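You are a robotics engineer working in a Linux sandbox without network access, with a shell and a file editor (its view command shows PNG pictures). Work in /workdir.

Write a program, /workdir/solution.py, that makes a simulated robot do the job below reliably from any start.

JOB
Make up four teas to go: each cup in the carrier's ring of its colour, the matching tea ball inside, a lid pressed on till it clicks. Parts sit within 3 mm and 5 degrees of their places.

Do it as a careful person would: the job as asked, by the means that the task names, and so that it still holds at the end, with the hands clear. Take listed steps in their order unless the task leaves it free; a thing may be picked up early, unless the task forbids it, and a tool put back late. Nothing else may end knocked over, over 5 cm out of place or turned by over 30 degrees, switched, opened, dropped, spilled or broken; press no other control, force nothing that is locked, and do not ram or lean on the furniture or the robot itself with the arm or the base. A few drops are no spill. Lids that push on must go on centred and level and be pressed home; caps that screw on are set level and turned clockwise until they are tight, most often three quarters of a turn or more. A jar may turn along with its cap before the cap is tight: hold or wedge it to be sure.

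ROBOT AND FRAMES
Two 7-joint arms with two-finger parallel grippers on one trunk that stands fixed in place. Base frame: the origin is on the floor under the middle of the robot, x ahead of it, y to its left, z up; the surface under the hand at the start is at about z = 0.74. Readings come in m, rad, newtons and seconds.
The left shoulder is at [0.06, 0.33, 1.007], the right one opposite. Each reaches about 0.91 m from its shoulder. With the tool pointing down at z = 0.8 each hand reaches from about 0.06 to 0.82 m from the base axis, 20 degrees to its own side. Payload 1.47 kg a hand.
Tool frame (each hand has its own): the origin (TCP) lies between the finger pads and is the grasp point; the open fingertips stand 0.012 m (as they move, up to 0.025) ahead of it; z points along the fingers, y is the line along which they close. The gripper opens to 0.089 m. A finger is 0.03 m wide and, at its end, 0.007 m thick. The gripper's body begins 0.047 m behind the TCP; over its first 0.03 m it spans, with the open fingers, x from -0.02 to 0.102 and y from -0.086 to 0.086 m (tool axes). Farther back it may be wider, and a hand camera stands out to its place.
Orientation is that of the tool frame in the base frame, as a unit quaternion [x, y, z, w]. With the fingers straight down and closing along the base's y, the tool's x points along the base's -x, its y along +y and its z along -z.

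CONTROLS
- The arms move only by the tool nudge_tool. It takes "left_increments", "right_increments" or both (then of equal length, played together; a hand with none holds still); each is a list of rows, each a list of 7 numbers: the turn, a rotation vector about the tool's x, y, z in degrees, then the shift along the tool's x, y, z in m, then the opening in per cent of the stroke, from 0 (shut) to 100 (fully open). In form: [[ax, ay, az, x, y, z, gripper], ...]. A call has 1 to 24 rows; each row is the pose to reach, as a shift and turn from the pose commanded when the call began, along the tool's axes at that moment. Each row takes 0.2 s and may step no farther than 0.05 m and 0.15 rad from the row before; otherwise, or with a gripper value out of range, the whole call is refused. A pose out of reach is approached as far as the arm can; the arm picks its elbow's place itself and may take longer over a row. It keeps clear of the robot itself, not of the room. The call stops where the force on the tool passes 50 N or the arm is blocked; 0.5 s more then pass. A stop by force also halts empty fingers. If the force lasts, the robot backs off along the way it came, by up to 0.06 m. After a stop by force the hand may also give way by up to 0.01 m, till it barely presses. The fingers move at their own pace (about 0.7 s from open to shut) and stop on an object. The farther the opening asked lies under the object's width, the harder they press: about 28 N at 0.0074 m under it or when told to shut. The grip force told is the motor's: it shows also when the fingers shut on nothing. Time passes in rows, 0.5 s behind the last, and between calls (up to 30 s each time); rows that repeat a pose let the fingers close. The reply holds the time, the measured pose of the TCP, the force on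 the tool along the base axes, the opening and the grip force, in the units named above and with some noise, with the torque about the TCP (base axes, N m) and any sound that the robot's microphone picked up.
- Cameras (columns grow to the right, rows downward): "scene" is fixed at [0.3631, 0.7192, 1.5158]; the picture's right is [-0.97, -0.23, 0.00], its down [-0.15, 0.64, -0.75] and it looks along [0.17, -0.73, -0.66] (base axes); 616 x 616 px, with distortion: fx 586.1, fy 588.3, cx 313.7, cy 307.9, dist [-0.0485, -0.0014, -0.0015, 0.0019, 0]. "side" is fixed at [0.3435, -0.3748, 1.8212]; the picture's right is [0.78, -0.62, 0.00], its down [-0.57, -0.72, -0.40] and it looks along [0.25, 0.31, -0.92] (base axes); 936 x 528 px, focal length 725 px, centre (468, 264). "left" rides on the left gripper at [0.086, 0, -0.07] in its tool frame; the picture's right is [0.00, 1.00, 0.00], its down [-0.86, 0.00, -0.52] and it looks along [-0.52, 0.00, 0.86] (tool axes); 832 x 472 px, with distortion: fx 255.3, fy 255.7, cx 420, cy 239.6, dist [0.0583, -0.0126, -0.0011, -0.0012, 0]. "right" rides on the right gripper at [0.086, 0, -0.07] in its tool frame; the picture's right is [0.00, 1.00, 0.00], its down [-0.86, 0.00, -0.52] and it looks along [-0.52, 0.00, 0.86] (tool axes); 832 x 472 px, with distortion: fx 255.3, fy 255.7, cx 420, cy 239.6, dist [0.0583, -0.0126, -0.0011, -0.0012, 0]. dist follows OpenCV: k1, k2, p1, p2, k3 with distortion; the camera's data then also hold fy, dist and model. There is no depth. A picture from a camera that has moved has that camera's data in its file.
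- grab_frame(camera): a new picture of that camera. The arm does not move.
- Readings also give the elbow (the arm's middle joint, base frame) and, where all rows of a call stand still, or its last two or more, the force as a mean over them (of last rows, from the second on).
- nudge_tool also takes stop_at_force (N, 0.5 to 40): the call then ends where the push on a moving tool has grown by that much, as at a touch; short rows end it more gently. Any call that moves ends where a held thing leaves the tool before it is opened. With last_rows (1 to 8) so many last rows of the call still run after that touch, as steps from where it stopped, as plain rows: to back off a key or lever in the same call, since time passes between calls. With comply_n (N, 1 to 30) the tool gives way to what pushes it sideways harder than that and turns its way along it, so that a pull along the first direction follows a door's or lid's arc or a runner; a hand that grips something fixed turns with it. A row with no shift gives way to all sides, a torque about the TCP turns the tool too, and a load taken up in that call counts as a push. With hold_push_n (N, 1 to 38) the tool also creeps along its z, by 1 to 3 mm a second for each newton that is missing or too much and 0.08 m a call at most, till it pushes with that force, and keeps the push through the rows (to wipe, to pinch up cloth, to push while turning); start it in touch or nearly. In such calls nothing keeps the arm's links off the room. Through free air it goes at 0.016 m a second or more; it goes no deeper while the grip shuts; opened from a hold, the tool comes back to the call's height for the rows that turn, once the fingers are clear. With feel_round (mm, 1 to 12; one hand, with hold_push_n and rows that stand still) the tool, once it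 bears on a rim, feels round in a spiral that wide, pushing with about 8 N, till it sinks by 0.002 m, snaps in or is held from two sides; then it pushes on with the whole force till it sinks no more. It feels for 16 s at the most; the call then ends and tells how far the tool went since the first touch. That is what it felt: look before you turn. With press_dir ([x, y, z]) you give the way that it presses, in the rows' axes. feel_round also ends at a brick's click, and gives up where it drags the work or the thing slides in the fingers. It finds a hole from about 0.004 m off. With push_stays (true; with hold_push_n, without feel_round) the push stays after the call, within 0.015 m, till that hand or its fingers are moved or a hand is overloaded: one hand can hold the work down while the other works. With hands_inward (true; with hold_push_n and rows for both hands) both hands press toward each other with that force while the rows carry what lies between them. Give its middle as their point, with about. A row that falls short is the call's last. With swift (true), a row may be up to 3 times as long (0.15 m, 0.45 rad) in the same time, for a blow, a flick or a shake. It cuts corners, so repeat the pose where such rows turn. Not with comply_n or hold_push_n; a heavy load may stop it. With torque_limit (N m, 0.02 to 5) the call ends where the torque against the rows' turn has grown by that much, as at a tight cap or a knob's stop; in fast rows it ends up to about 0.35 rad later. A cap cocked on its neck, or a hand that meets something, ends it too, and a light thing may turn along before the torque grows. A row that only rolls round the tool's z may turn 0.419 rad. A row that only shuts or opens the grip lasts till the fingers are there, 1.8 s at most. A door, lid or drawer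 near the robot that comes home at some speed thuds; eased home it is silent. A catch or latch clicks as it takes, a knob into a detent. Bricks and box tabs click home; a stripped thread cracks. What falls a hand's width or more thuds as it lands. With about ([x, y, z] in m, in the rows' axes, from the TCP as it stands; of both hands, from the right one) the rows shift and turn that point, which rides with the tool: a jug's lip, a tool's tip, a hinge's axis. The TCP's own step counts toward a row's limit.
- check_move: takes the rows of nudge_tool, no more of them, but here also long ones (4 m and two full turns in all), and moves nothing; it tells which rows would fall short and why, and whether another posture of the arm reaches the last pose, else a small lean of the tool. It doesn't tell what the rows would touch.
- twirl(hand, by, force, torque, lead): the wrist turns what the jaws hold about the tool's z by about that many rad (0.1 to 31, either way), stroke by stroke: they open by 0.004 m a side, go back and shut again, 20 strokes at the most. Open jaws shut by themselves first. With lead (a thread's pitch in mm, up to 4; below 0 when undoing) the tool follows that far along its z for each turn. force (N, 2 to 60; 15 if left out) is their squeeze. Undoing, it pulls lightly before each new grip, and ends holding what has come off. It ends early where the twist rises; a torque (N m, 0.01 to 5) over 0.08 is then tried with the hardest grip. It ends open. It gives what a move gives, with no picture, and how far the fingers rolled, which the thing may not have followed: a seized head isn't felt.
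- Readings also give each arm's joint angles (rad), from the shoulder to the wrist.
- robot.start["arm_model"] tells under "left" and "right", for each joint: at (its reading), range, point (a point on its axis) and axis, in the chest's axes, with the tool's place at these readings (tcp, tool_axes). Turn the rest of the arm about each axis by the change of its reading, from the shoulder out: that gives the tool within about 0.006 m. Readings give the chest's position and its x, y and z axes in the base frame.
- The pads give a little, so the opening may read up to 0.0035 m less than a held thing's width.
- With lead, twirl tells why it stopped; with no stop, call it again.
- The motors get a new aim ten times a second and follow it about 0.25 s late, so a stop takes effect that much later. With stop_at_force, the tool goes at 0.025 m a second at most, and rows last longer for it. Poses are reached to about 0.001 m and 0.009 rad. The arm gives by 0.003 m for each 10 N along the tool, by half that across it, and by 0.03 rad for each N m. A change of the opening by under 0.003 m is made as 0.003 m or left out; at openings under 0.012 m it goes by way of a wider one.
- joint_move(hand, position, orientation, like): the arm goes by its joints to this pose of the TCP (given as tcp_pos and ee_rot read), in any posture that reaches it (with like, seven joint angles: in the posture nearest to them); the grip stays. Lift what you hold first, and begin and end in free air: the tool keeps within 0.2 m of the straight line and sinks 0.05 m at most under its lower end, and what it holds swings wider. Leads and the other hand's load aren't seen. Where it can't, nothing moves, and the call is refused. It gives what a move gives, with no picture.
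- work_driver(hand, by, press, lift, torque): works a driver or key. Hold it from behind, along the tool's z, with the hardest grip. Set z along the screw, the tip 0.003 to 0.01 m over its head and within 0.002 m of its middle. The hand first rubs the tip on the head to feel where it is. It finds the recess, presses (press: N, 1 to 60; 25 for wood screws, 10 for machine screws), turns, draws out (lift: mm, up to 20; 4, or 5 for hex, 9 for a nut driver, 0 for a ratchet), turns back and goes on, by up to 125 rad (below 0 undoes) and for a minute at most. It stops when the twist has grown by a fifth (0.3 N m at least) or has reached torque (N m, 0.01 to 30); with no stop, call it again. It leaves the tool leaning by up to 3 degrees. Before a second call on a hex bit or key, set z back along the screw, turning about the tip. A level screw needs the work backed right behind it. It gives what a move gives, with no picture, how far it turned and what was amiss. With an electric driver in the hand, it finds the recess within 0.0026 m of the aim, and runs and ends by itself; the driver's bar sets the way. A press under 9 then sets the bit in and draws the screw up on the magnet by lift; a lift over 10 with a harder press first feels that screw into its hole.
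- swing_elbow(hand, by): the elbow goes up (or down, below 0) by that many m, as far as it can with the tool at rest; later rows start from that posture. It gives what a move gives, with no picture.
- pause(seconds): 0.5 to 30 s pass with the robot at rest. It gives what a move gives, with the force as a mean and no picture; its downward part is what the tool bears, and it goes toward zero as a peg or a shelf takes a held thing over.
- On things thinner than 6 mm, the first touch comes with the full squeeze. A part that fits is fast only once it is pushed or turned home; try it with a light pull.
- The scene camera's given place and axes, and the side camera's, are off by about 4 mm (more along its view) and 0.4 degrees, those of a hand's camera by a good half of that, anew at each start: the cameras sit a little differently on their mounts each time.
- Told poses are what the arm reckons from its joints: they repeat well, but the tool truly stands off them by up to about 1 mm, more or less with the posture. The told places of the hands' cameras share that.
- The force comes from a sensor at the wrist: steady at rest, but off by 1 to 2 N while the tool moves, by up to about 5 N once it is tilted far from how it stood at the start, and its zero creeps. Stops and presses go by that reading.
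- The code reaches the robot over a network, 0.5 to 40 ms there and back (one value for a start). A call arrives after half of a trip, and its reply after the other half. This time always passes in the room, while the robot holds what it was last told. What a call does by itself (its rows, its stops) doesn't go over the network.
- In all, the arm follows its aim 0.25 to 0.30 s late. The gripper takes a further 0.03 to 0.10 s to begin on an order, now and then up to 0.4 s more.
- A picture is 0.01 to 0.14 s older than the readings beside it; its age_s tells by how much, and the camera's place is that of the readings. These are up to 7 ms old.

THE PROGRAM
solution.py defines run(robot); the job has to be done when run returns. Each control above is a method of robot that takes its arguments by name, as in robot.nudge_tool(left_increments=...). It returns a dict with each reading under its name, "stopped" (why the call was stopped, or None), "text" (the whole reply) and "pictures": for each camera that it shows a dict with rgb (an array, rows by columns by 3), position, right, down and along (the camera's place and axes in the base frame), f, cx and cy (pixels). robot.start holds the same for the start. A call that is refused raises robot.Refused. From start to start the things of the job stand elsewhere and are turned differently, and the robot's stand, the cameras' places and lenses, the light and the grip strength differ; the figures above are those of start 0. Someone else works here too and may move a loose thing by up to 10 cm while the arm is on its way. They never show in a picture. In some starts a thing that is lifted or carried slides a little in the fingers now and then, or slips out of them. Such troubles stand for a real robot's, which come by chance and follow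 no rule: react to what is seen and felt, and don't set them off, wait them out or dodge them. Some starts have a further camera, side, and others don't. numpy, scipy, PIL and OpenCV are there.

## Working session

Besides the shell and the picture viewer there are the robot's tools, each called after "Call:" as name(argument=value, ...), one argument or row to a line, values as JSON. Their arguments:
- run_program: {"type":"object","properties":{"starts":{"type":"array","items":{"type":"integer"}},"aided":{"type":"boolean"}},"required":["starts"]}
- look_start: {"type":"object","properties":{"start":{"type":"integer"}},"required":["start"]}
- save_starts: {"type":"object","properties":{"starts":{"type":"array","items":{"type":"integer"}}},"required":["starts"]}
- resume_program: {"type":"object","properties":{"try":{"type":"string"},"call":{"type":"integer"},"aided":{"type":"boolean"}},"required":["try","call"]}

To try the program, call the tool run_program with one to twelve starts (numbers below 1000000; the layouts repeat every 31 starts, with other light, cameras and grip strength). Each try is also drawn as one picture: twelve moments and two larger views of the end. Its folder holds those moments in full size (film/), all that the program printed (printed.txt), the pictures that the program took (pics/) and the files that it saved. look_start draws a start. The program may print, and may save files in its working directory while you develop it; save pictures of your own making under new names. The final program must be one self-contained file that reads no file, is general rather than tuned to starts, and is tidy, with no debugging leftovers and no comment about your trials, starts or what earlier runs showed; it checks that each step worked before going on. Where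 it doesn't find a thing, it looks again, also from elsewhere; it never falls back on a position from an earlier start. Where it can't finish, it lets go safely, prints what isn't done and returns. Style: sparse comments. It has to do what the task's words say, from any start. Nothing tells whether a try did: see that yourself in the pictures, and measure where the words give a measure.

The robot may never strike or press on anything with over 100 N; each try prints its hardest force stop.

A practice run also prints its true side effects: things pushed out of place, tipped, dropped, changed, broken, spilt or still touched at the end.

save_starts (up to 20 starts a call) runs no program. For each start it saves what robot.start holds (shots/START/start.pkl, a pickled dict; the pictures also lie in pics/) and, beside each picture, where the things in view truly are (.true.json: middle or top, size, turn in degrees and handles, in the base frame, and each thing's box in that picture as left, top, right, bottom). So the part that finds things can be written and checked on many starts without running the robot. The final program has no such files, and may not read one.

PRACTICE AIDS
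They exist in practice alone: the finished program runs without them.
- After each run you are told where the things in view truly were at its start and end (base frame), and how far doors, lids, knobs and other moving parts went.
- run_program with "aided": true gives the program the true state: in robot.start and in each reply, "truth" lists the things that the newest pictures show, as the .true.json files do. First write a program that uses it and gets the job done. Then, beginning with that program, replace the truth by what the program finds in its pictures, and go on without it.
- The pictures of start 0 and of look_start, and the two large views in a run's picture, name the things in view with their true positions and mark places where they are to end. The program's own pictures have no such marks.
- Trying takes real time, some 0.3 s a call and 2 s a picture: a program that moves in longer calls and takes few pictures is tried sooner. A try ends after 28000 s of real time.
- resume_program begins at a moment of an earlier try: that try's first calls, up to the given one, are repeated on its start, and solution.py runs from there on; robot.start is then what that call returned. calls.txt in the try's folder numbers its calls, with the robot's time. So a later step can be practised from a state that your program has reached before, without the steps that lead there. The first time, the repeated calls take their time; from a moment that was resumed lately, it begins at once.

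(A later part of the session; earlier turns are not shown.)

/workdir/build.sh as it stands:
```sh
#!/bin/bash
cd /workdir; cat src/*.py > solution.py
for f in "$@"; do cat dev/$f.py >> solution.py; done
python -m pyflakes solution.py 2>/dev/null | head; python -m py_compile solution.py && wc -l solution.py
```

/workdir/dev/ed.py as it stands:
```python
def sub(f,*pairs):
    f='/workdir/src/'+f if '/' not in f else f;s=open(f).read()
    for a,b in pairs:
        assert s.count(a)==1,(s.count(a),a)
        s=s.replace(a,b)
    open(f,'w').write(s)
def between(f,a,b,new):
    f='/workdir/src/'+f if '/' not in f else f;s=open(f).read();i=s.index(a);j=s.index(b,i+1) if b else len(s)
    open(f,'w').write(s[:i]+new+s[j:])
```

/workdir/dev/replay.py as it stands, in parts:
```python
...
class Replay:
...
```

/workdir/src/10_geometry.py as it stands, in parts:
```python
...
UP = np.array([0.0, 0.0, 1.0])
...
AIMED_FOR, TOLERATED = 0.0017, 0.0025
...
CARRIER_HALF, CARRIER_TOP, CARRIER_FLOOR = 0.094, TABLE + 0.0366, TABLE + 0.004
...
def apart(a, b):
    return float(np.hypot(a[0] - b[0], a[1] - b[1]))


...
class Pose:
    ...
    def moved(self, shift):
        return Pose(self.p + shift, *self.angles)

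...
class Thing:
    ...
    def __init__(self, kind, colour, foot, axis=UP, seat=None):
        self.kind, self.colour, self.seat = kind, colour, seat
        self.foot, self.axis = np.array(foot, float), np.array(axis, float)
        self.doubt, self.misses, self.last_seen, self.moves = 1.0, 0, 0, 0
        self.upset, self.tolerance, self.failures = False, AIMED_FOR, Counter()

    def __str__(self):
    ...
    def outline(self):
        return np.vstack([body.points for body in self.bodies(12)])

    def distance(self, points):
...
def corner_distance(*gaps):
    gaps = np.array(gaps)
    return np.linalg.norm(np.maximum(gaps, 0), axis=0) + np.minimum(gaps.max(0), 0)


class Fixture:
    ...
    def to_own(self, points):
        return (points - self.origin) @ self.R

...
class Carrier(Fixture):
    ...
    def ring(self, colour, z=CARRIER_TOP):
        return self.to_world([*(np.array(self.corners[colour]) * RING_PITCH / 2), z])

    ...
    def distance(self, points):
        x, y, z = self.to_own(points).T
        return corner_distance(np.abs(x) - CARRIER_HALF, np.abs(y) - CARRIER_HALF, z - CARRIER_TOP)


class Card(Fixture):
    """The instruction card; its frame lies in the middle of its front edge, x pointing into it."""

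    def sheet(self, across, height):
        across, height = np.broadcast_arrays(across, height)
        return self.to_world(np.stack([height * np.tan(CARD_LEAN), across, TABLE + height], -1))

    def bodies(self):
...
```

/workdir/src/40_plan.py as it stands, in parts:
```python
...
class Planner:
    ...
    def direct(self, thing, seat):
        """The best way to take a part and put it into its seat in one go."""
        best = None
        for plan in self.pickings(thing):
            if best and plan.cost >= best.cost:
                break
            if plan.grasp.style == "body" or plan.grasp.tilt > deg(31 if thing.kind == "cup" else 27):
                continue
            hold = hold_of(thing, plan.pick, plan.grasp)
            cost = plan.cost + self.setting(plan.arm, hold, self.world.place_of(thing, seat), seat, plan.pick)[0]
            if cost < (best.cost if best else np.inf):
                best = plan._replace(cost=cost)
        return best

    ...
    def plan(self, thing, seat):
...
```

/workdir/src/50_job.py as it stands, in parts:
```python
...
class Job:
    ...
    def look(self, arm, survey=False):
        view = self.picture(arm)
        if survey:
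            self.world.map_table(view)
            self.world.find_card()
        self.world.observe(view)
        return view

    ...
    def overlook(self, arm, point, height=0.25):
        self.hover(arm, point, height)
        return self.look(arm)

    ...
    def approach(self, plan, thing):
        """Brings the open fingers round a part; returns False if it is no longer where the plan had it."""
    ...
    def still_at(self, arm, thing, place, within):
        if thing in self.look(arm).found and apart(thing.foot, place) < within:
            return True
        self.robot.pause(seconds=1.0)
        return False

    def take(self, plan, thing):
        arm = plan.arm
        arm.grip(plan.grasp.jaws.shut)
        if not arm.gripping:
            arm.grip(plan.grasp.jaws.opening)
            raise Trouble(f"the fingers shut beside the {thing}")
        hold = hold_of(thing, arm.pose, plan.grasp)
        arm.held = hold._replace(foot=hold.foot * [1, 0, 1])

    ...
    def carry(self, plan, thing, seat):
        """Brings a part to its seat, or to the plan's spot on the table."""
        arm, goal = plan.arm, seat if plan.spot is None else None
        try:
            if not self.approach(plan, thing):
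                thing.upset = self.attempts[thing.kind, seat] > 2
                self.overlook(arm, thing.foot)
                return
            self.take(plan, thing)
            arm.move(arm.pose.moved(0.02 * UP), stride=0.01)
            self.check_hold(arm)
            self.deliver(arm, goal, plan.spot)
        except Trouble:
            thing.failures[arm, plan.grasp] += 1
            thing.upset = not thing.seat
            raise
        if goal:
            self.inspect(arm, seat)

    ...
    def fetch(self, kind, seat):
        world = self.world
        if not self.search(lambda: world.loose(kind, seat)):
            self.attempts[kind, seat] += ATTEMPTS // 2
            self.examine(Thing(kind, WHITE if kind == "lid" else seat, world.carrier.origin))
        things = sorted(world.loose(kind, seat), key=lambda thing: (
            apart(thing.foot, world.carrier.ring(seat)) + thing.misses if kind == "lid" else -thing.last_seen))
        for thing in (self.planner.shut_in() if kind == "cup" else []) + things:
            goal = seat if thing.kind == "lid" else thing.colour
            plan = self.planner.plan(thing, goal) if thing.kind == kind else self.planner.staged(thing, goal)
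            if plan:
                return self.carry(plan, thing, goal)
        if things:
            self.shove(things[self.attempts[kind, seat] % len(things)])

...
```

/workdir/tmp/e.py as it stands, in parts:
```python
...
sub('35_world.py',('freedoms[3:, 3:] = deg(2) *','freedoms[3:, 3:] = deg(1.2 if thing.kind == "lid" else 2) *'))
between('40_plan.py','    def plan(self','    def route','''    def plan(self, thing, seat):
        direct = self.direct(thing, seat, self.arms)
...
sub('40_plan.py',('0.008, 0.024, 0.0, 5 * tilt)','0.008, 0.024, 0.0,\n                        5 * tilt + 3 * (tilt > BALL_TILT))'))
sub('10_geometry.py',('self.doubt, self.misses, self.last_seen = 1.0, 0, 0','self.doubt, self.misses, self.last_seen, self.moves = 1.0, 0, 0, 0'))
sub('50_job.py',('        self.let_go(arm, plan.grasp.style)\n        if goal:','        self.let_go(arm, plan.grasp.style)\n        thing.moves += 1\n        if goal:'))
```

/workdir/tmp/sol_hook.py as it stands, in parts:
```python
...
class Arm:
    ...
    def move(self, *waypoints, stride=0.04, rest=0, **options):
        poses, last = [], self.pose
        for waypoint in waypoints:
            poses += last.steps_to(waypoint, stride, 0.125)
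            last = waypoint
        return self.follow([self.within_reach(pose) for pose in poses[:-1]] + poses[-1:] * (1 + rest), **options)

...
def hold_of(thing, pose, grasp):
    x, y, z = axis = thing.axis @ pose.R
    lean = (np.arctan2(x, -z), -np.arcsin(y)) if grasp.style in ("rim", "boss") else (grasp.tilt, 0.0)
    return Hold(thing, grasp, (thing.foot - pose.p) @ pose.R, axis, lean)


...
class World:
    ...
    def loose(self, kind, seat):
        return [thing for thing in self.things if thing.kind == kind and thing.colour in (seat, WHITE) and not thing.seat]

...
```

View /workdir/tmp/v.png

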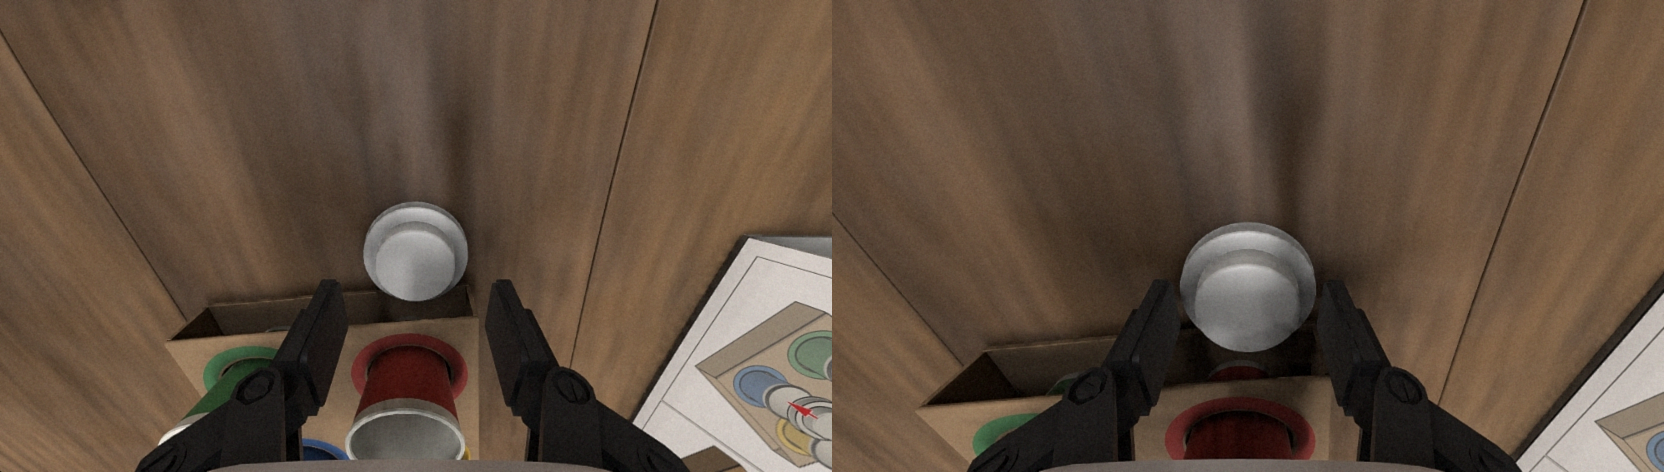

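```bash
cd /workdir && python - <<'E'
import sys;sys.path.insert(0,'dev')
from ed import *
sub('10_geometry.py',("""        self.upset, self.tolerance, self.failures = False, AIMED_FOR, Counter()
""","""        self.upset, self.screened, self.tolerance, self.failures = False, False, AIMED_FOR, Counter()
"""),
("""        return corner_distance(np.abs(x) - CARRIER_HALF, np.abs(y) - CARRIER_HALF, z - CARRIER_TOP)
""",'''        return corner_distance(np.abs(x) - CARRIER_HALF, np.abs(y) - CARRIER_HALF, z - CARRIER_TOP)

    def way_out(self, thing):
        """The shift that frees a part which reaches in under the carrier's top."""
        own, gap = self.to_own(thing.middle), self.distance(thing.outline()).min()
        if own[2] > CARRIER_TOP - 0.015 or np.abs(own[:2]).max() < CARRIER_HALF or gap > 0.003:
            return np.zeros(3)
        side = np.abs(own[:2]).argmax()
        return (0.008 - gap) * np.sign(own[side]) * self.R[:, side]
'''))
sub('50_job.py',("""        if thing in self.look(arm).found and apart(thing.foot, place) < within:
""","""        if (thing in self.look(arm).found or thing.screened) and apart(thing.foot, place) < within:
"""),
("""        arm, goal = plan.arm, seat if plan.spot is None else None
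        try:
            if not self.approach(plan, thing):
                thing.upset = self.attempts[thing.kind, seat] > 2
                self.overlook(arm, thing.foot)
                return
            self.take(plan, thing)
            arm.move(arm.pose.moved(0.02 * UP), stride=0.01)
""","""        arm, goal, planned = plan.arm, seat if plan.spot is None else None, thing.foot
        try:
            if not self.approach(plan, thing):
                # If it shows from above and has not moved, something screens it from the hand's camera.
                thing.screened = thing in self.overlook(arm, thing.foot).found and apart(thing.foot, planned) < 0.004
                thing.upset = self.attempts[thing.kind, seat] > 2 and not thing.screened
                return
            self.take(plan, thing)
            free = arm.pose.moved(self.world.carrier.way_out(thing) + 0.002 * UP)
            arm.move(free, free.moved(0.018 * UP), stride=0.01)
"""),
("""        hold = hold_of(thing, arm.pose, plan.grasp)
""","""        hold, thing.screened = hold_of(thing, arm.pose, plan.grasp), False
"""),
("""        things = sorted(world.loose(kind, seat), key=lambda thing: (
            apart(thing.foot, world.carrier.ring(seat)) + thing.misses if kind == "lid" else -thing.last_seen))
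""","""        things = sorted(world.loose(kind, seat), key=lambda thing: -thing.last_seen if kind != "lid" else
                        apart(thing.foot, world.carrier.ring(seat)) + thing.misses + sum(thing.failures.values()))
"""))
from replay import *
for run,name in(('runs/028_start188','green tea ball'),('runs/028_start194','blue tea ball')):
    R=Replay(run);print([(n,t['centre'],t['tilt']) for n,(a,b,r) in enumerate(R.calls) if isinstance(r,dict) for t in r.get('truth') or [] if t['name']==name][-1])
E
sed -n '/DROPPED green ball/,$p' runs/028_start193/log.txt | cut -c1-150 | head -14;  sed -n '/DROPPED lid/,$p' runs/028_start186/log.txt | cut -c1-150 | head -14
```

```text
(482, [0.608, 0.198, 0.763], 0)
(506, [0.558, -0.048, 0.763], 0)
DROPPED green ball from [0.646 0.22  0.828] (carrier gap 0.027) -> ([0.63, 0.207, 0.754], 0, [0.74, 0.769])
TROUBLE the green ball slipped out call 216
    #222 postures 12 green ball mid [0.63  0.207 0.755] lean 0 az 145 seat None
    #228 postures 20 green ball mid [0.63  0.208 0.754] lean 0 az -68 seat None
  EXAMINED #228 True green ball mid [0.63  0.207 0.754] lean 0 az 0 seat None true ([0.63, 0.207, 0.754], 0)
FETCH ball green call 228 t=342
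  plan green ball [0.63  0.207] left across tilt 0>0 cost 16.90 spot None
    #230 approach l n=444 car(0.2 -1.0) ball off[0.9 0.2] err[-0.1 0.3] cup off[0.0 0.4] err[0.0 0.4]
  MOVED/UNSEEN
    #233 carry l n=444 car(0.3 -0.8)
FETCH ball green call 233 t=356
  plan green ball [0.63  0.207] left across tilt 0>0 cost 16.90 spot None
    #235 approach l n=444 car(0.1 -0.8) ball off[0.8 0.2] err[-0.2 0.2] cup off[-0.0 0.4] err[-0.0 0.4]
  MOVED/UNSEEN
DROPPED lid from [ 0.618 -0.156  0.832] (carrier gap 0.012) -> ([0.624, -0.17, 0.753], 4, [0.74, 0.767])
TROUBLE the lid slipped out call 377
    #383 postures 25 lid mid [ 0.626 -0.17   0.75 ] lean 4 az -49 seat None
    #389 postures 25 lid mid [ 0.624 -0.169  0.752] lean 1 az -56 seat None
  EXAMINED #389 True lid mid [ 0.624 -0.168  0.751] lean 0 az 0 seat None true ([0.624, -0.17, 0.753], 4)
FETCH lid blue call 389 t=568
  plan lid [ 0.624 -0.168] right boss tilt 5>5 cost 1.90 spot None
    #391 approach r n=444 car(0.2 0.7) cup off[-0.6 0.2] err[0.5 0.2] ball off[-0.2 0.5] err[-0.2 -0.5]
  MOVED/UNSEEN
    #394 carry r n=444 car(0.0 0.5)
FETCH lid blue call 394 t=579
  plan lid [ 0.625 -0.169] right boss tilt 5>5 cost 1.80 spot None
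    #396 approach r n=444 car(0.2 0.7) cup off[-0.7 0.1] err[0.3 0.0] ball off[-0.4 0.4] err[-0.3 -0.6]
  MOVED/UNSEEN
```

```bash
cd /workdir && python - <<'E'
import sys;sys.path.insert(0,'dev')
from ed import *
sub('40_plan.py',("""plan.grasp.style == "body" or""","""plan.grasp.style in ("body", "across") or"""))
E
./build.sh hook drop_near
cat > dev/drops.sh <<'E'
for r in "$@"; do echo "== $r"; grep -h -E "DROPPED|EXAMINED|TROUBLE|CRASH|shove|MOVED" $r/log.txt | grep -v "slipped out" | sed -E 's/seat None //; s/from \[[^]]*\] //; s/, \[0\.7[0-9]*, 0\.[0-9]*\]\)/)/; s/ true \(\[[^]]*\],/ true/; s/ +/ /g; s/EXAMINED/EX/; s/carrier gap/gap/' | cut -c1-110 | head -${N:-20}; grep -h -E "not done|gave" $r/printed.txt; done
E
```

```text
1820 solution.py
```

Call:
run_program(
  starts=[186,190,193,195,196,198,199,200],
  aided=true,
)

```text
start 186: the program ran to its end; ended at 619 s after 422 calls; force stops 0; side effects: none; picture: runs/029_start186/film.png
truly, at the start (base frame, m): red cup middle [0.669, -0.268, 0.776], turned -21.0 degrees; red tea ball middle [0.44, 0.237, 0.754], turned -98.0 degrees; yellow cup middle [0.478, -0.023, 0.776], turned -119.0 degrees; yellow tea ball middle [0.81, -0.438, 0.754], turned 157.0 degrees; green cup middle [0.833, -0.097, 0.776], turned -167.0 degrees; green tea ball middle [0.355, 0.208, 0.754], turned 143.0 degrees; blue cup middle [0.449, 0.141, 0.776], turned -112.0 degrees; blue tea ball middle [0.415, -0.172, 0.754], turned -81.0 degrees; cup lid middle [0.754, 0.339, 0.751], turned 12.0 degrees; cup lid middle [0.54, -0.338, 0.751], turned -71.0 degrees; cup lid middle [0.562, 0.111, 0.751], turned -91.0 degrees; cup lid middle [0.663, -0.392, 0.751], turned -99.0 degrees; cup carrier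 middle [0.655, -0.05, 0.758], turned -90.0 degrees
truly, at the end (base frame, m): red cup middle [0.702, -0.002, 0.78], turned -15.0 degrees; red tea ball middle [0.703, -0.002, 0.763], turned -96.0 degrees; yellow cup middle [0.703, -0.097, 0.78], turned -108.0 degrees; yellow tea ball middle [0.704, -0.096, 0.763], turned 76.0 degrees; green cup middle [0.607, -0.001, 0.78], turned -166.0 degrees; green tea ball middle [0.608, -0.002, 0.763], turned 133.0 degrees; blue cup middle [0.608, -0.097, 0.78], turned -124.0 degrees; blue tea ball middle [0.609, -0.096, 0.763], turned -83.0 degrees; cup lid middle [0.607, -0.001, 0.821], turned 10.0 degrees; cup lid middle [0.703, -0.097, 0.821], turned -65.0 degrees; cup lid middle [0.702, -0.002, 0.821], turned -94.0 degrees; cup lid middle [0.608, -0.097, 0.821], turned -129.0 degrees
yellow cup: the yellow cup slipped out
yellow ball: the yellow ball slipped out
blue lid: the lid slipped out

start 190: the program ran to its end; ended at 618 s after 417 calls; force stops 0; side effects: none; picture: runs/029_start190/film.png
truly, at the start (base frame, m): red cup middle [0.341, 0.078, 0.776], turned 154.0 degrees; red tea ball middle [0.761, 0.307, 0.754], turned 143.0 degrees; yellow cup middle [0.441, 0.333, 0.776], turned 91.0 degrees; yellow tea ball middle [0.586, 0.0, 0.754], turned -179.0 degrees; green cup middle [0.295, -0.074, 0.776], turned -72.0 degrees; green tea ball middle [0.581, 0.286, 0.754], turned -168.0 degrees; blue cup middle [0.656, 0.562, 0.776], turned -11.0 degrees; blue tea ball middle [0.764, 0.005, 0.754], turned 93.0 degrees; cup lid middle [0.538, 0.446, 0.751], turned 73.0 degrees; cup lid middle [0.617, -0.103, 0.751], turned -94.0 degrees; cup lid middle [0.688, 0.43, 0.751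], turned 14.0 degrees; cup lid middle [0.75, -0.147, 0.751], turned -98.0 degrees; cup carrier middle [0.605, 0.15, 0.758], turned -90.0 degrees
truly, at the end (base frame, m): red cup middle [0.662, 0.224, 0.78], turned 163.0 degrees; red tea ball middle [0.662, 0.223, 0.763], turned 161.0 degrees; yellow cup middle [0.668, 0.126, 0.78], turned 58.0 degrees; yellow tea ball middle [0.673, 0.133, 0.764], turned 176.0 degrees; green cup middle [0.565, 0.216, 0.78], turned -54.0 degrees; green tea ball middle [0.566, 0.214, 0.763], turned -142.0 degrees; blue cup middle [0.573, 0.119, 0.78], turned -23.0 degrees; blue tea ball middle [0.574, 0.112, 0.763], turned 89.0 degrees; cup lid middle [0.662, 0.224, 0.821], turned 67.0 degrees; cup lid middle [0.668, 0.126, 0.821], turned -90.0 degrees; cup lid middle [0.565, 0.216, 0.821], turned -63.0 degrees; cup lid middle [0.573, 0.119, 0.821], turned -138.0 degrees; cup carrier middle [0.617, 0.171, 0.758], turned -85.0 degrees
red cup: the red cup slipped out
red lid: the lid slipped out
green lid: the lid slipped out
blue lid: the fingers shut beside the lid

start 193: the program ran to its end; ended at 808 s after 532 calls; force stops 0; side effects: none; picture: runs/029_start193/film.png
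truly, at the start (base frame, m): red cup middle [0.395, -0.216, 0.776], turned 169.0 degrees; red tea ball middle [0.535, 0.292, 0.754], turned 92.0 degrees; yellow cup middle [0.618, 0.447, 0.776], turned -131.0 degrees; yellow tea ball middle [0.46, -0.342, 0.754], turned 54.0 degrees; green cup middle [0.623, -0.079, 0.776], turned 18.0 degrees; green tea ball middle [0.757, 0.311, 0.754], turned -11.0 degrees; blue cup middle [0.441, 0.118, 0.776], turned 140.0 degrees; blue tea ball middle [0.649, -0.164, 0.754], turned -141.0 degrees; cup lid middle [0.45, 0.265, 0.751], turned -135.0 degrees; cup lid middle [0.556, -0.211, 0.751], turned 106.0 degrees; cup lid middle [0.655, 0.282, 0.751], turned -17.0 degrees; cup lid middle [0.452, -0.126, 0.751], turned 180.0 degrees; cup carrier middle [0.605, 0.1, 0.758], turned -90.0 degrees
truly, at the end (base frame, m): red cup middle [0.653, 0.147, 0.78], turned -174.0 degrees; red tea ball middle [0.653, 0.147, 0.763], turned 95.0 degrees; yellow cup middle [0.654, 0.053, 0.78], turned -154.0 degrees; yellow tea ball middle [0.654, 0.053, 0.763], turned 59.0 degrees; green cup middle [0.558, 0.147, 0.78], turned 25.0 degrees; green tea ball middle [0.557, 0.147, 0.763], turned 5.0 degrees; blue cup middle [0.557, 0.052, 0.78], turned 140.0 degrees; blue tea ball middle [0.556, 0.053, 0.763], turned -161.0 degrees; cup lid middle [0.558, 0.147, 0.821], turned -131.0 degrees; cup lid middle [0.557, 0.052, 0.821], turned 123.0 degrees; cup lid middle [0.653, 0.147, 0.821], turned -13.0 degrees; cup lid middle [0.654, 0.053, 0.821], turned -174.0 degrees
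yellow cup: the yellow cup slipped out
green ball: the green ball slipped out
blue ball: the blue ball slipped out
blue ball: the fingers shut beside the blue ball
blue ball: the fingers shut beside the blue ball
blue lid: the lid slipped out

start 195: the program ran to its end; ended at 464 s after 318 calls; force stops 0; side effects: none; picture: runs/029_start195/film.png
truly, at the start (base frame, m): red cup middle [0.457, -0.308, 0.776], turned 70.0 degrees; red tea ball middle [0.468, 0.178, 0.754], turned -145.0 degrees; yellow cup middle [0.394, 0.035, 0.776], turned 153.0 degrees; yellow tea ball middle [0.343, -0.041, 0.754], turned 84.0 degrees; green cup middle [0.732, -0.112, 0.776], turned -73.0 degrees; green tea ball middle [0.551, 0.258, 0.754], turned -128.0 degrees; blue cup middle [0.569, 0.339, 0.776], turned -167.0 degrees; blue tea ball middle [0.598, -0.172, 0.754], turned 104.0 degrees; cup lid middle [0.642, 0.463, 0.751], turned 172.0 degrees; cup lid middle [0.701, -0.246, 0.751], turned -62.0 degrees; cup lid middle [0.352, 0.225, 0.751], turned 173.0 degrees; cup lid middle [0.431, -0.109, 0.751], turned -113.0 degrees; cup carrier middle [0.605, 0.05, 0.758], turned -90.0 degrees
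truly, at the end (base frame, m): red cup middle [0.653, 0.097, 0.78], turned 103.0 degrees; yellow cup middle [0.654, 0.003, 0.78], turned 150.0 degrees; yellow tea ball middle [0.653, 0.003, 0.763], turned 82.0 degrees; green cup middle [0.559, 0.098, 0.78], turned -63.0 degrees; green tea ball middle [0.558, 0.098, 0.763], turned -126.0 degrees; blue cup middle [0.558, 0.002, 0.78], turned 158.0 degrees; blue tea ball middle [0.559, 0.002, 0.763], turned 106.0 degrees; cup lid middle [0.559, 0.098, 0.821], turned 164.0 degrees; cup lid middle [0.558, 0.002, 0.821], turned -86.0 degrees; cup lid middle [0.654, 0.003, 0.821], turned 162.0 degrees; cup lid middle [0.653, 0.097, 0.821], turned -100.0 degrees
yellow lid: the lid slipped out

start 196: the program ran to its end; ended at 1028 s after 1065 calls; force stops 0; side effects: none; picture: runs/029_start196/film.png
truly, at the start (base frame, m): red cup middle [0.525, -0.256, 0.776], turned 75.0 degrees; red tea ball middle [0.33, 0.392, 0.754], turned -154.0 degrees; yellow cup middle [0.59, 0.268, 0.776], turned 177.0 degrees; yellow tea ball middle [0.76, -0.142, 0.754], turned -151.0 degrees; green cup middle [0.632, -0.37, 0.776], turned 150.0 degrees; green tea ball middle [0.441, 0.077, 0.754], turned 92.0 degrees; blue cup middle [0.466, 0.218, 0.776], turned -87.0 degrees; blue tea ball middle [0.839, -0.304, 0.754], turned -13.0 degrees; cup lid middle [0.479, 0.32, 0.751], turned -11.0 degrees; cup lid middle [0.316, -0.219, 0.751], turned -78.0 degrees; cup lid middle [0.866, 0.3, 0.751], turned -161.0 degrees; cup lid middle [0.61, -0.14, 0.751], turned 164.0 degrees; cup carrier middle [0.605, 0.05, 0.758], turned -90.0 degrees
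truly, at the end (base frame, m): red cup middle [0.653, 0.098, 0.78], turned 87.0 degrees; red tea ball middle [0.646, 0.246, 0.754], turned -62.0 degrees; yellow cup middle [0.652, 0.002, 0.78], turned 140.0 degrees; yellow tea ball middle [0.76, -0.142, 0.754], turned -151.0 degrees; green cup middle [0.557, 0.098, 0.78], turned 162.0 degrees; green tea ball middle [0.441, 0.077, 0.754], turned 92.0 degrees; blue cup middle [0.557, 0.001, 0.78], turned -105.0 degrees; blue tea ball middle [0.839, -0.304, 0.754], turned -13.0 degrees; cup lid middle [0.479, 0.32, 0.751], turned -11.0 degrees; cup lid middle [0.316, -0.219, 0.751], turned -78.0 degrees; cup lid middle [0.866, 0.3, 0.751], turned -161.0 degrees; cup lid middle [0.61, -0.14, 0.751], turned 164.0 degrees
red ball: the red ball slipped out
red ball: the red ball was not found
left arm: the left arm was stopped: the arm fell short
yellow ball: the left arm was stopped: the arm fell short
left arm: the left arm was stopped: the arm fell short
yellow ball: the yellow ball was not found
left arm: the left arm does not get to its pose
yellow ball: the yellow ball was not found
left arm: the left arm does not get to its pose
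green ball: the left arm does not get to its pose
left arm: the left arm does not get to its pose
green ball: the green ball was not found
left arm: the left arm does not get to its pose
green ball: the green ball was not found
left arm: the left arm does not get to its pose
blue ball: the left arm does not get to its pose
left arm: the left arm does not get to its pose
blue ball: the blue ball was not found
left arm: the left arm does not get to its pose
blue ball: the blue ball was not found
left arm: the left arm does not get to its pose
red ball: the red ball was not found
left arm: the left arm does not get to its pose
yellow ball: the yellow ball was not found
left arm: the left arm does not get to its pose
green ball: the green ball was not found
left arm: the left arm does not get to its pose
blue ball: the blue ball was not found
left arm: the left arm does not get to its pose
left arm: the left arm does not get to its pose
not done: the ball of the red tea
not done: the ball of the green tea
not done: the ball of the blue tea
not done: the ball of the yellow tea
not done: the lid of the red tea
not done: the lid of the green tea
not done: the lid of the blue tea
not done: the lid of the yellow tea

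start 198: the program ran to its end; ended at 813 s after 521 calls; force stops 0; side effects: none; picture: runs/029_start198/film.png
truly, at the start (base frame, m): red cup middle [0.509, -0.167, 0.776], turned -162.0 degrees; red tea ball middle [0.431, 0.282, 0.754], turned 97.0 degrees; yellow cup middle [0.699, 0.202, 0.776], turned 46.0 degrees; yellow tea ball middle [0.474, -0.427, 0.754], turned -9.0 degrees; green cup middle [0.412, -0.323, 0.776], turned -65.0 degrees; green tea ball middle [0.65, 0.367, 0.754], turned 91.0 degrees; blue cup middle [0.343, 0.131, 0.776], turned -6.0 degrees; blue tea ball middle [0.567, -0.332, 0.754], turned -85.0 degrees; cup lid middle [0.419, 0.011, 0.751], turned -146.0 degrees; cup lid middle [0.665, -0.217, 0.751], turned 154.0 degrees; cup lid middle [0.576, 0.222, 0.751], turned 18.0 degrees; cup lid middle [0.814, -0.238, 0.751], turned -104.0 degrees; cup carrier middle [0.605, 0.0, 0.758], turned -90.0 degrees
truly, at the end (base frame, m): red cup middle [0.655, 0.049, 0.78], turned -153.0 degrees; red tea ball middle [0.656, 0.049, 0.763], turned 171.0 degrees; yellow cup middle [0.655, -0.046, 0.78], turned 10.0 degrees; yellow tea ball middle [0.655, -0.046, 0.763], turned 0.0 degrees; green cup middle [0.559, 0.051, 0.78], turned -67.0 degrees; green tea ball middle [0.559, 0.05, 0.763], turned 172.0 degrees; blue cup middle [0.559, -0.048, 0.78], turned -95.0 degrees; blue tea ball middle [0.559, -0.048, 0.763], turned -86.0 degrees; cup lid middle [0.559, -0.048, 0.821], turned -127.0 degrees; cup lid middle [0.655, -0.046, 0.821], turned 154.0 degrees; cup lid middle [0.655, 0.049, 0.821], turned 19.0 degrees; cup lid middle [0.559, 0.051, 0.821], turned -99.0 degrees
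green cup: the green cup slipped out
blue cup: the blue cup slipped out
red ball: the red ball slipped out
green ball: the green ball slipped out
green lid: the lid slipped out
blue lid: the lid slipped out

start 199: the program ran to its end; ended at 618 s after 432 calls; force stops 0; side effects: none; picture: runs/029_start199/film.png
truly, at the start (base frame, m): red cup middle [0.47, -0.208, 0.776], turned 45.0 degrees; red tea ball middle [0.621, 0.31, 0.754], turned -102.0 degrees; yellow cup middle [0.477, 0.283, 0.776], turned -26.0 degrees; yellow tea ball middle [0.569, -0.072, 0.754], turned 151.0 degrees; green cup middle [0.666, -0.235, 0.776], turned -59.0 degrees; green tea ball middle [0.456, 0.479, 0.754], turned 14.0 degrees; blue cup middle [0.612, 0.431, 0.776], turned 89.0 degrees; blue tea ball middle [0.581, -0.209, 0.754], turned 132.0 degrees; cup lid middle [0.332, 0.26, 0.751], turned 87.0 degrees; cup lid middle [0.427, 0.096, 0.751], turned 86.0 degrees; cup lid middle [0.857, 0.368, 0.751], turned 148.0 degrees; cup lid middle [0.714, -0.058, 0.751], turned 169.0 degrees; cup carrier middle [0.605, 0.1, 0.758], turned -90.0 degrees
truly, at the end (base frame, m): red cup middle [0.653, 0.148, 0.78], turned 72.0 degrees; red tea ball middle [0.654, 0.148, 0.763], turned -103.0 degrees; yellow cup middle [0.653, 0.052, 0.78], turned -57.0 degrees; green cup middle [0.558, 0.149, 0.78], turned -43.0 degrees; green tea ball middle [0.558, 0.148, 0.763], turned 3.0 degrees; blue cup middle [0.557, 0.052, 0.78], turned 80.0 degrees; cup lid middle [0.653, 0.052, 0.821], turned 91.0 degrees; cup lid middle [0.653, 0.148, 0.821], turned 86.0 degrees; cup lid middle [0.557, 0.052, 0.821], turned 138.0 degrees; cup lid middle [0.558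, 0.149, 0.821], turned 157.0 degrees
red cup: the red cup slipped out
yellow cup: the yellow cup slipped out
green cup: the green cup slipped out
red lid: the lid slipped out
yellow lid: the lid slipped out
green lid: the lid slipped out

start 200: the program ran to its end; ended at 662 s after 440 calls; force stops 0; side effects: none; picture: runs/029_start200/film.png
truly, at the start (base frame, m): red cup middle [0.453, -0.043, 0.776], turned 174.0 degrees; red tea ball middle [0.523, 0.255, 0.754], turned -76.0 degrees; yellow cup middle [0.683, 0.273, 0.776], turned 114.0 degrees; yellow tea ball middle [0.605, -0.216, 0.754], turned 173.0 degrees; green cup middle [0.57, -0.417, 0.776], turned -76.0 degrees; green tea ball middle [0.593, 0.254, 0.754], turned -1.0 degrees; blue cup middle [0.383, 0.075, 0.776], turned 27.0 degrees; blue tea ball middle [0.601, -0.309, 0.754], turned 157.0 degrees; cup lid middle [0.699, 0.385, 0.751], turned 79.0 degrees; cup lid middle [0.581, -0.13, 0.751], turned 81.0 degrees; cup lid middle [0.615, 0.505, 0.751], turned 86.0 degrees; cup lid middle [0.752, -0.316, 0.751], turned 179.0 degrees; cup carrier middle [0.605, 0.05, 0.758], turned -90.0 degrees; leaflet middle [0.92, 0.138, 0.873], turned -97.0 degrees
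truly, at the end (base frame, m): red cup middle [0.653, 0.098, 0.78], turned 177.0 degrees; yellow cup middle [0.654, 0.001, 0.78], turned 75.0 degrees; yellow tea ball middle [0.654, 0.0, 0.763], turned 174.0 degrees; green cup middle [0.557, 0.097, 0.78], turned -78.0 degrees; blue cup middle [0.559, 0.002, 0.78], turned -37.0 degrees; blue tea ball middle [0.559, 0.003, 0.763], turned 177.0 degrees; cup lid middle [0.557, 0.097, 0.821], turned 79.0 degrees; cup lid middle [0.653, 0.098, 0.821], turned 85.0 degrees; cup lid middle [0.559, 0.002, 0.821], turned 65.0 degrees; cup lid middle [0.654, 0.001, 0.821], turned -168.0 degrees
red cup: the red cup slipped out
green cup: the green cup slipped out
blue cup: the blue cup slipped out
blue ball: the blue ball slipped out
```

```bash
cd /workdir; bash dev/drops.sh runs/029_*
```

```text
== runs/029_start186
DROPPED yellow cup (gap 0.056) -> ([0.48, -0.018, 0.776], 0)
 EX #92 True yellow cup mid [ 0.48 -0.017 0.776] lean 0 az 0 true 0)
DROPPED yellow ball (gap 0.011) -> ([0.725, -0.165, 0.755], 43)
 EX #186 True yellow ball mid [ 0.725 -0.164 0.755] lean 42 az 115 true 43)
 EX #204 True yellow ball mid [ 0.472 -0.071 0.755] lean 43 az 91 true 43)
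 EX #225 True yellow ball mid [ 0.468 -0.08 0.754] lean 0 az 0 true 0)
DROPPED lid (gap 0.013) -> ([0.622, -0.169, 0.753], 4)
 EX #384 True lid mid [ 0.622 -0.167 0.751] lean 0 az 0 true 4)
 MOVED/UNSEEN
== runs/029_start190
DROPPED red cup (gap 0.039) -> ([0.45, 0.121, 0.776], 0)
 EX #56 True red cup mid [0.451 0.121 0.776] lean 0 az 0 true 0)
 MOVED/UNSEEN
 MOVED/UNSEEN
 EX #74 True red cup mid [0.398 0.179 0.776] lean 0 az 0 true 0)
DROPPED lid (gap 0.012) -> ([0.664, 0.268, 0.753], 4)
 EX #247 True lid mid [0.665 0.268 0.751] lean 0 az 0 true 4)
DROPPED lid (gap 0.005) -> ([0.646, 0.042, 0.774], 55)
 EX #314 True lid mid [0.647 0.041 0.774] lean 55 az -90 true 55)
TROUBLE the fingers shut beside the lid call 355
 EX #365 True lid mid [0.654 0.046 0.767] lean 33 az -85 true 33)
 EX #385 True lid mid [ 0.47 -0.046 0.751] lean 0 az 0 true 0)
== runs/029_start193
 MOVED/UNSEEN
 MOVED/UNSEEN
DROPPED yellow cup (gap -0.001) -> ([0.639, 0.22, 0.776], 0)
 EX #102 True yellow cup mid [0.639 0.22 0.776] lean 0 az 0 true 0)
DROPPED green ball (gap 0.027) -> ([0.665, 0.236, 0.754], 0)
 EX #215 True green ball mid [0.666 0.236 0.754] lean 0 az 0 true 0)
DROPPED blue ball (gap 0.008) -> ([0.577, -0.001, 0.753], 78)
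 EX #277 True blue ball mid [ 0.578 -0.001 0.753] lean 102 az 100 true 78)
 EX #298 True blue ball mid [0.414 0.05 0.754] lean 0 az 0 true 78)
TROUBLE the fingers shut beside the blue ball call 304
 EX #314 True blue ball mid [0.414 0.05 0.754] lean 0 az 0 true 78)
TROUBLE the fingers shut beside the blue ball call 320
 EX #330 True blue ball mid [0.413 0.058 0.751] lean 103 az 93 true 102)
 EX #352 True blue ball mid [0.413 0.05 0.755] lean 42 az 101 true 43)
 EX #372 True blue ball mid [0.41 0.038 0.754] lean 0 az 0 true 0)
DROPPED lid (gap 0.013) -> ([0.569, -0.053, 0.751], 0)
 EX #488 True lid mid [ 0.571 -0.053 0.751] lean 0 az 0 true 0)
== runs/029_start195
DROPPED lid (gap 0.010) -> ([0.671, -0.078, 0.751], 0)
 EX #216 True lid mid [ 0.674 -0.078 0.751] lean 0 az 0 true 0)
== runs/029_start196
 MOVED/UNSEEN
DROPPED red ball (gap 0.031) -> ([0.567, 0.171, 0.752], 102)
 EX #141 True red ball mid [0.568 0.173 0.751] lean 103 az -43 true 102)
 EX #159 True red ball mid [0.601 0.247 0.751] lean 103 az 10 true 102)
TROUBLE the left arm does not get to its pose call 181
TROUBLE the left arm was stopped: the arm fell short call 182
TROUBLE the left arm was stopped: the arm fell short call 183
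TROUBLE the left arm was stopped: the arm fell short call 184
TROUBLE the left arm was stopped: the arm fell short call 185
TROUBLE the left arm was stopped: the arm fell short call 186
TROUBLE the left arm was stopped: the arm fell short call 187
TROUBLE the left arm was stopped: the arm fell short call 188
TROUBLE the left arm was stopped: the arm fell short call 189
TROUBLE the left arm was stopped: the arm fell short call 190
TROUBLE the left arm was stopped: the arm fell short call 191
TROUBLE the left arm was stopped: the arm fell short call 192
TROUBLE the left arm was stopped: the arm fell short call 193
TROUBLE the left arm was stopped: the arm fell short call 194
TROUBLE the left arm was stopped: the arm fell short call 195
TROUBLE the left arm was stopped: the arm fell short call 196
not done: the ball of the red tea
not done: the ball of the green tea
not done: the ball of the blue tea
not done: the ball of the yellow tea
not done: the lid of the red tea
not done: the lid of the green tea
not done: the lid of the blue tea
not done: the lid of the yellow tea
== runs/029_start198
DROPPED green cup (gap 0.006) -> ([0.491, -0.111, 0.776], 0)
 EX #84 True green cup mid [ 0.491 -0.111 0.776] lean 0 az 0 true 0)
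DROPPED blue cup (gap -0.003) -> ([0.47, -0.064, 0.766], 83)
 EX #127 True blue cup mid [ 0.471 -0.063 0.764] lean 80 az -154 true 83)
 EX #148 True blue cup mid [0.529 0.343 0.776] lean 0 az 0 true 0)
DROPPED red ball (gap -0.003) -> ([0.603, 0.107, 0.754], 0)
 EX #190 True red ball mid [0.604 0.107 0.754] lean 0 az 0 true 0)
 MOVED/UNSEEN
 EX #218 True red ball mid [0.652 0.161 0.754] lean 0 az 0 true 0)
DROPPED green ball (gap 0.060) -> ([0.59, 0.167, 0.755], 43)
 EX #277 True green ball mid [0.591 0.167 0.755] lean 42 az -113 true 43)
 EX #295 True green ball mid [0.568 0.366 0.756] lean 43 az -61 true 43)
 EX #313 True green ball mid [0.561 0.37 0.754] lean 0 az 0 true 0)
DROPPED lid (gap 0.039) -> ([0.452, -0.001, 0.751], 0)
 EX #419 True lid mid [ 0.453 -0. 0.751] lean 0 az 0 true 0)
DROPPED lid (gap 0.008) -> ([0.492, -0.019, 0.772], 44)
 EX #467 True lid mid [ 0.492 -0.019 0.771] lean 44 az -179 true 44)
 EX #487 True lid mid [0.562 0.341 0.751] lean 0 az 0 true 0)
== runs/029_start199
DROPPED red cup (gap 0.012) -> ([0.571, -0.025, 0.776], 0)
 EX #50 True red cup mid [ 0.573 -0.025 0.776] lean 0 az 0 true 0)
DROPPED yellow cup (gap 0.020) -> ([0.519, 0.224, 0.776], 0)
 EX #93 True yellow cup mid [0.52 0.223 0.776] lean 0 az 0 true 0)
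DROPPED green cup (gap 0.022) -> ([0.609, -0.034, 0.776], 0)
 EX #134 True green cup mid [ 0.611 -0.034 0.776] lean 0 az 0 true 0)
DROPPED lid (gap 0.040) -> ([0.708, -0.045, 0.751], 0)
 EX #276 True lid mid [ 0.71 -0.044 0.751] lean 0 az 0 true 0)
DROPPED lid (gap 0.048) -> ([0.76, 0.242, 0.751], 0)
 EX #321 True lid mid [0.762 0.243 0.751] lean 0 az 0 true 0)
DROPPED lid (gap 0.050) -> ([0.746, 0.239, 0.751], 0)
 EX #367 True lid mid [0.747 0.24 0.751] lean 0 az 0 true 0)
== runs/029_start200
DROPPED red cup (gap 0.014) -> ([0.485, -0.017, 0.776], 0)
 EX #51 True red cup mid [ 0.485 -0.018 0.776] lean 0 az 0 true 0)
DROPPED green cup (gap 0.058) -> ([0.507, -0.13, 0.766], 83)
 EX #109 True green cup mid [ 0.507 -0.13 0.765] lean 80 az -179 true 83)
 EX #129 True green cup mid [0.566 0.368 0.776] lean 0 az 0 true 0)
DROPPED blue cup (gap 0.004) -> ([0.461, -0.032, 0.766], 83)
 EX #169 True blue cup mid [ 0.463 -0.033 0.765] lean 81 az -163 true 83)
 EX #187 True blue cup mid [0.41 0.042 0.776] lean 0 az 0 true 0)
DROPPED blue ball (gap 0.010) -> ([0.569, -0.061, 0.755], 43)
 EX #285 True blue ball mid [ 0.57 -0.062 0.756] lean 43 az 92 true 43)
 EX #306 True blue ball mid [ 0.561 -0.26 0.754] lean 0 az 0 true 0)
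```

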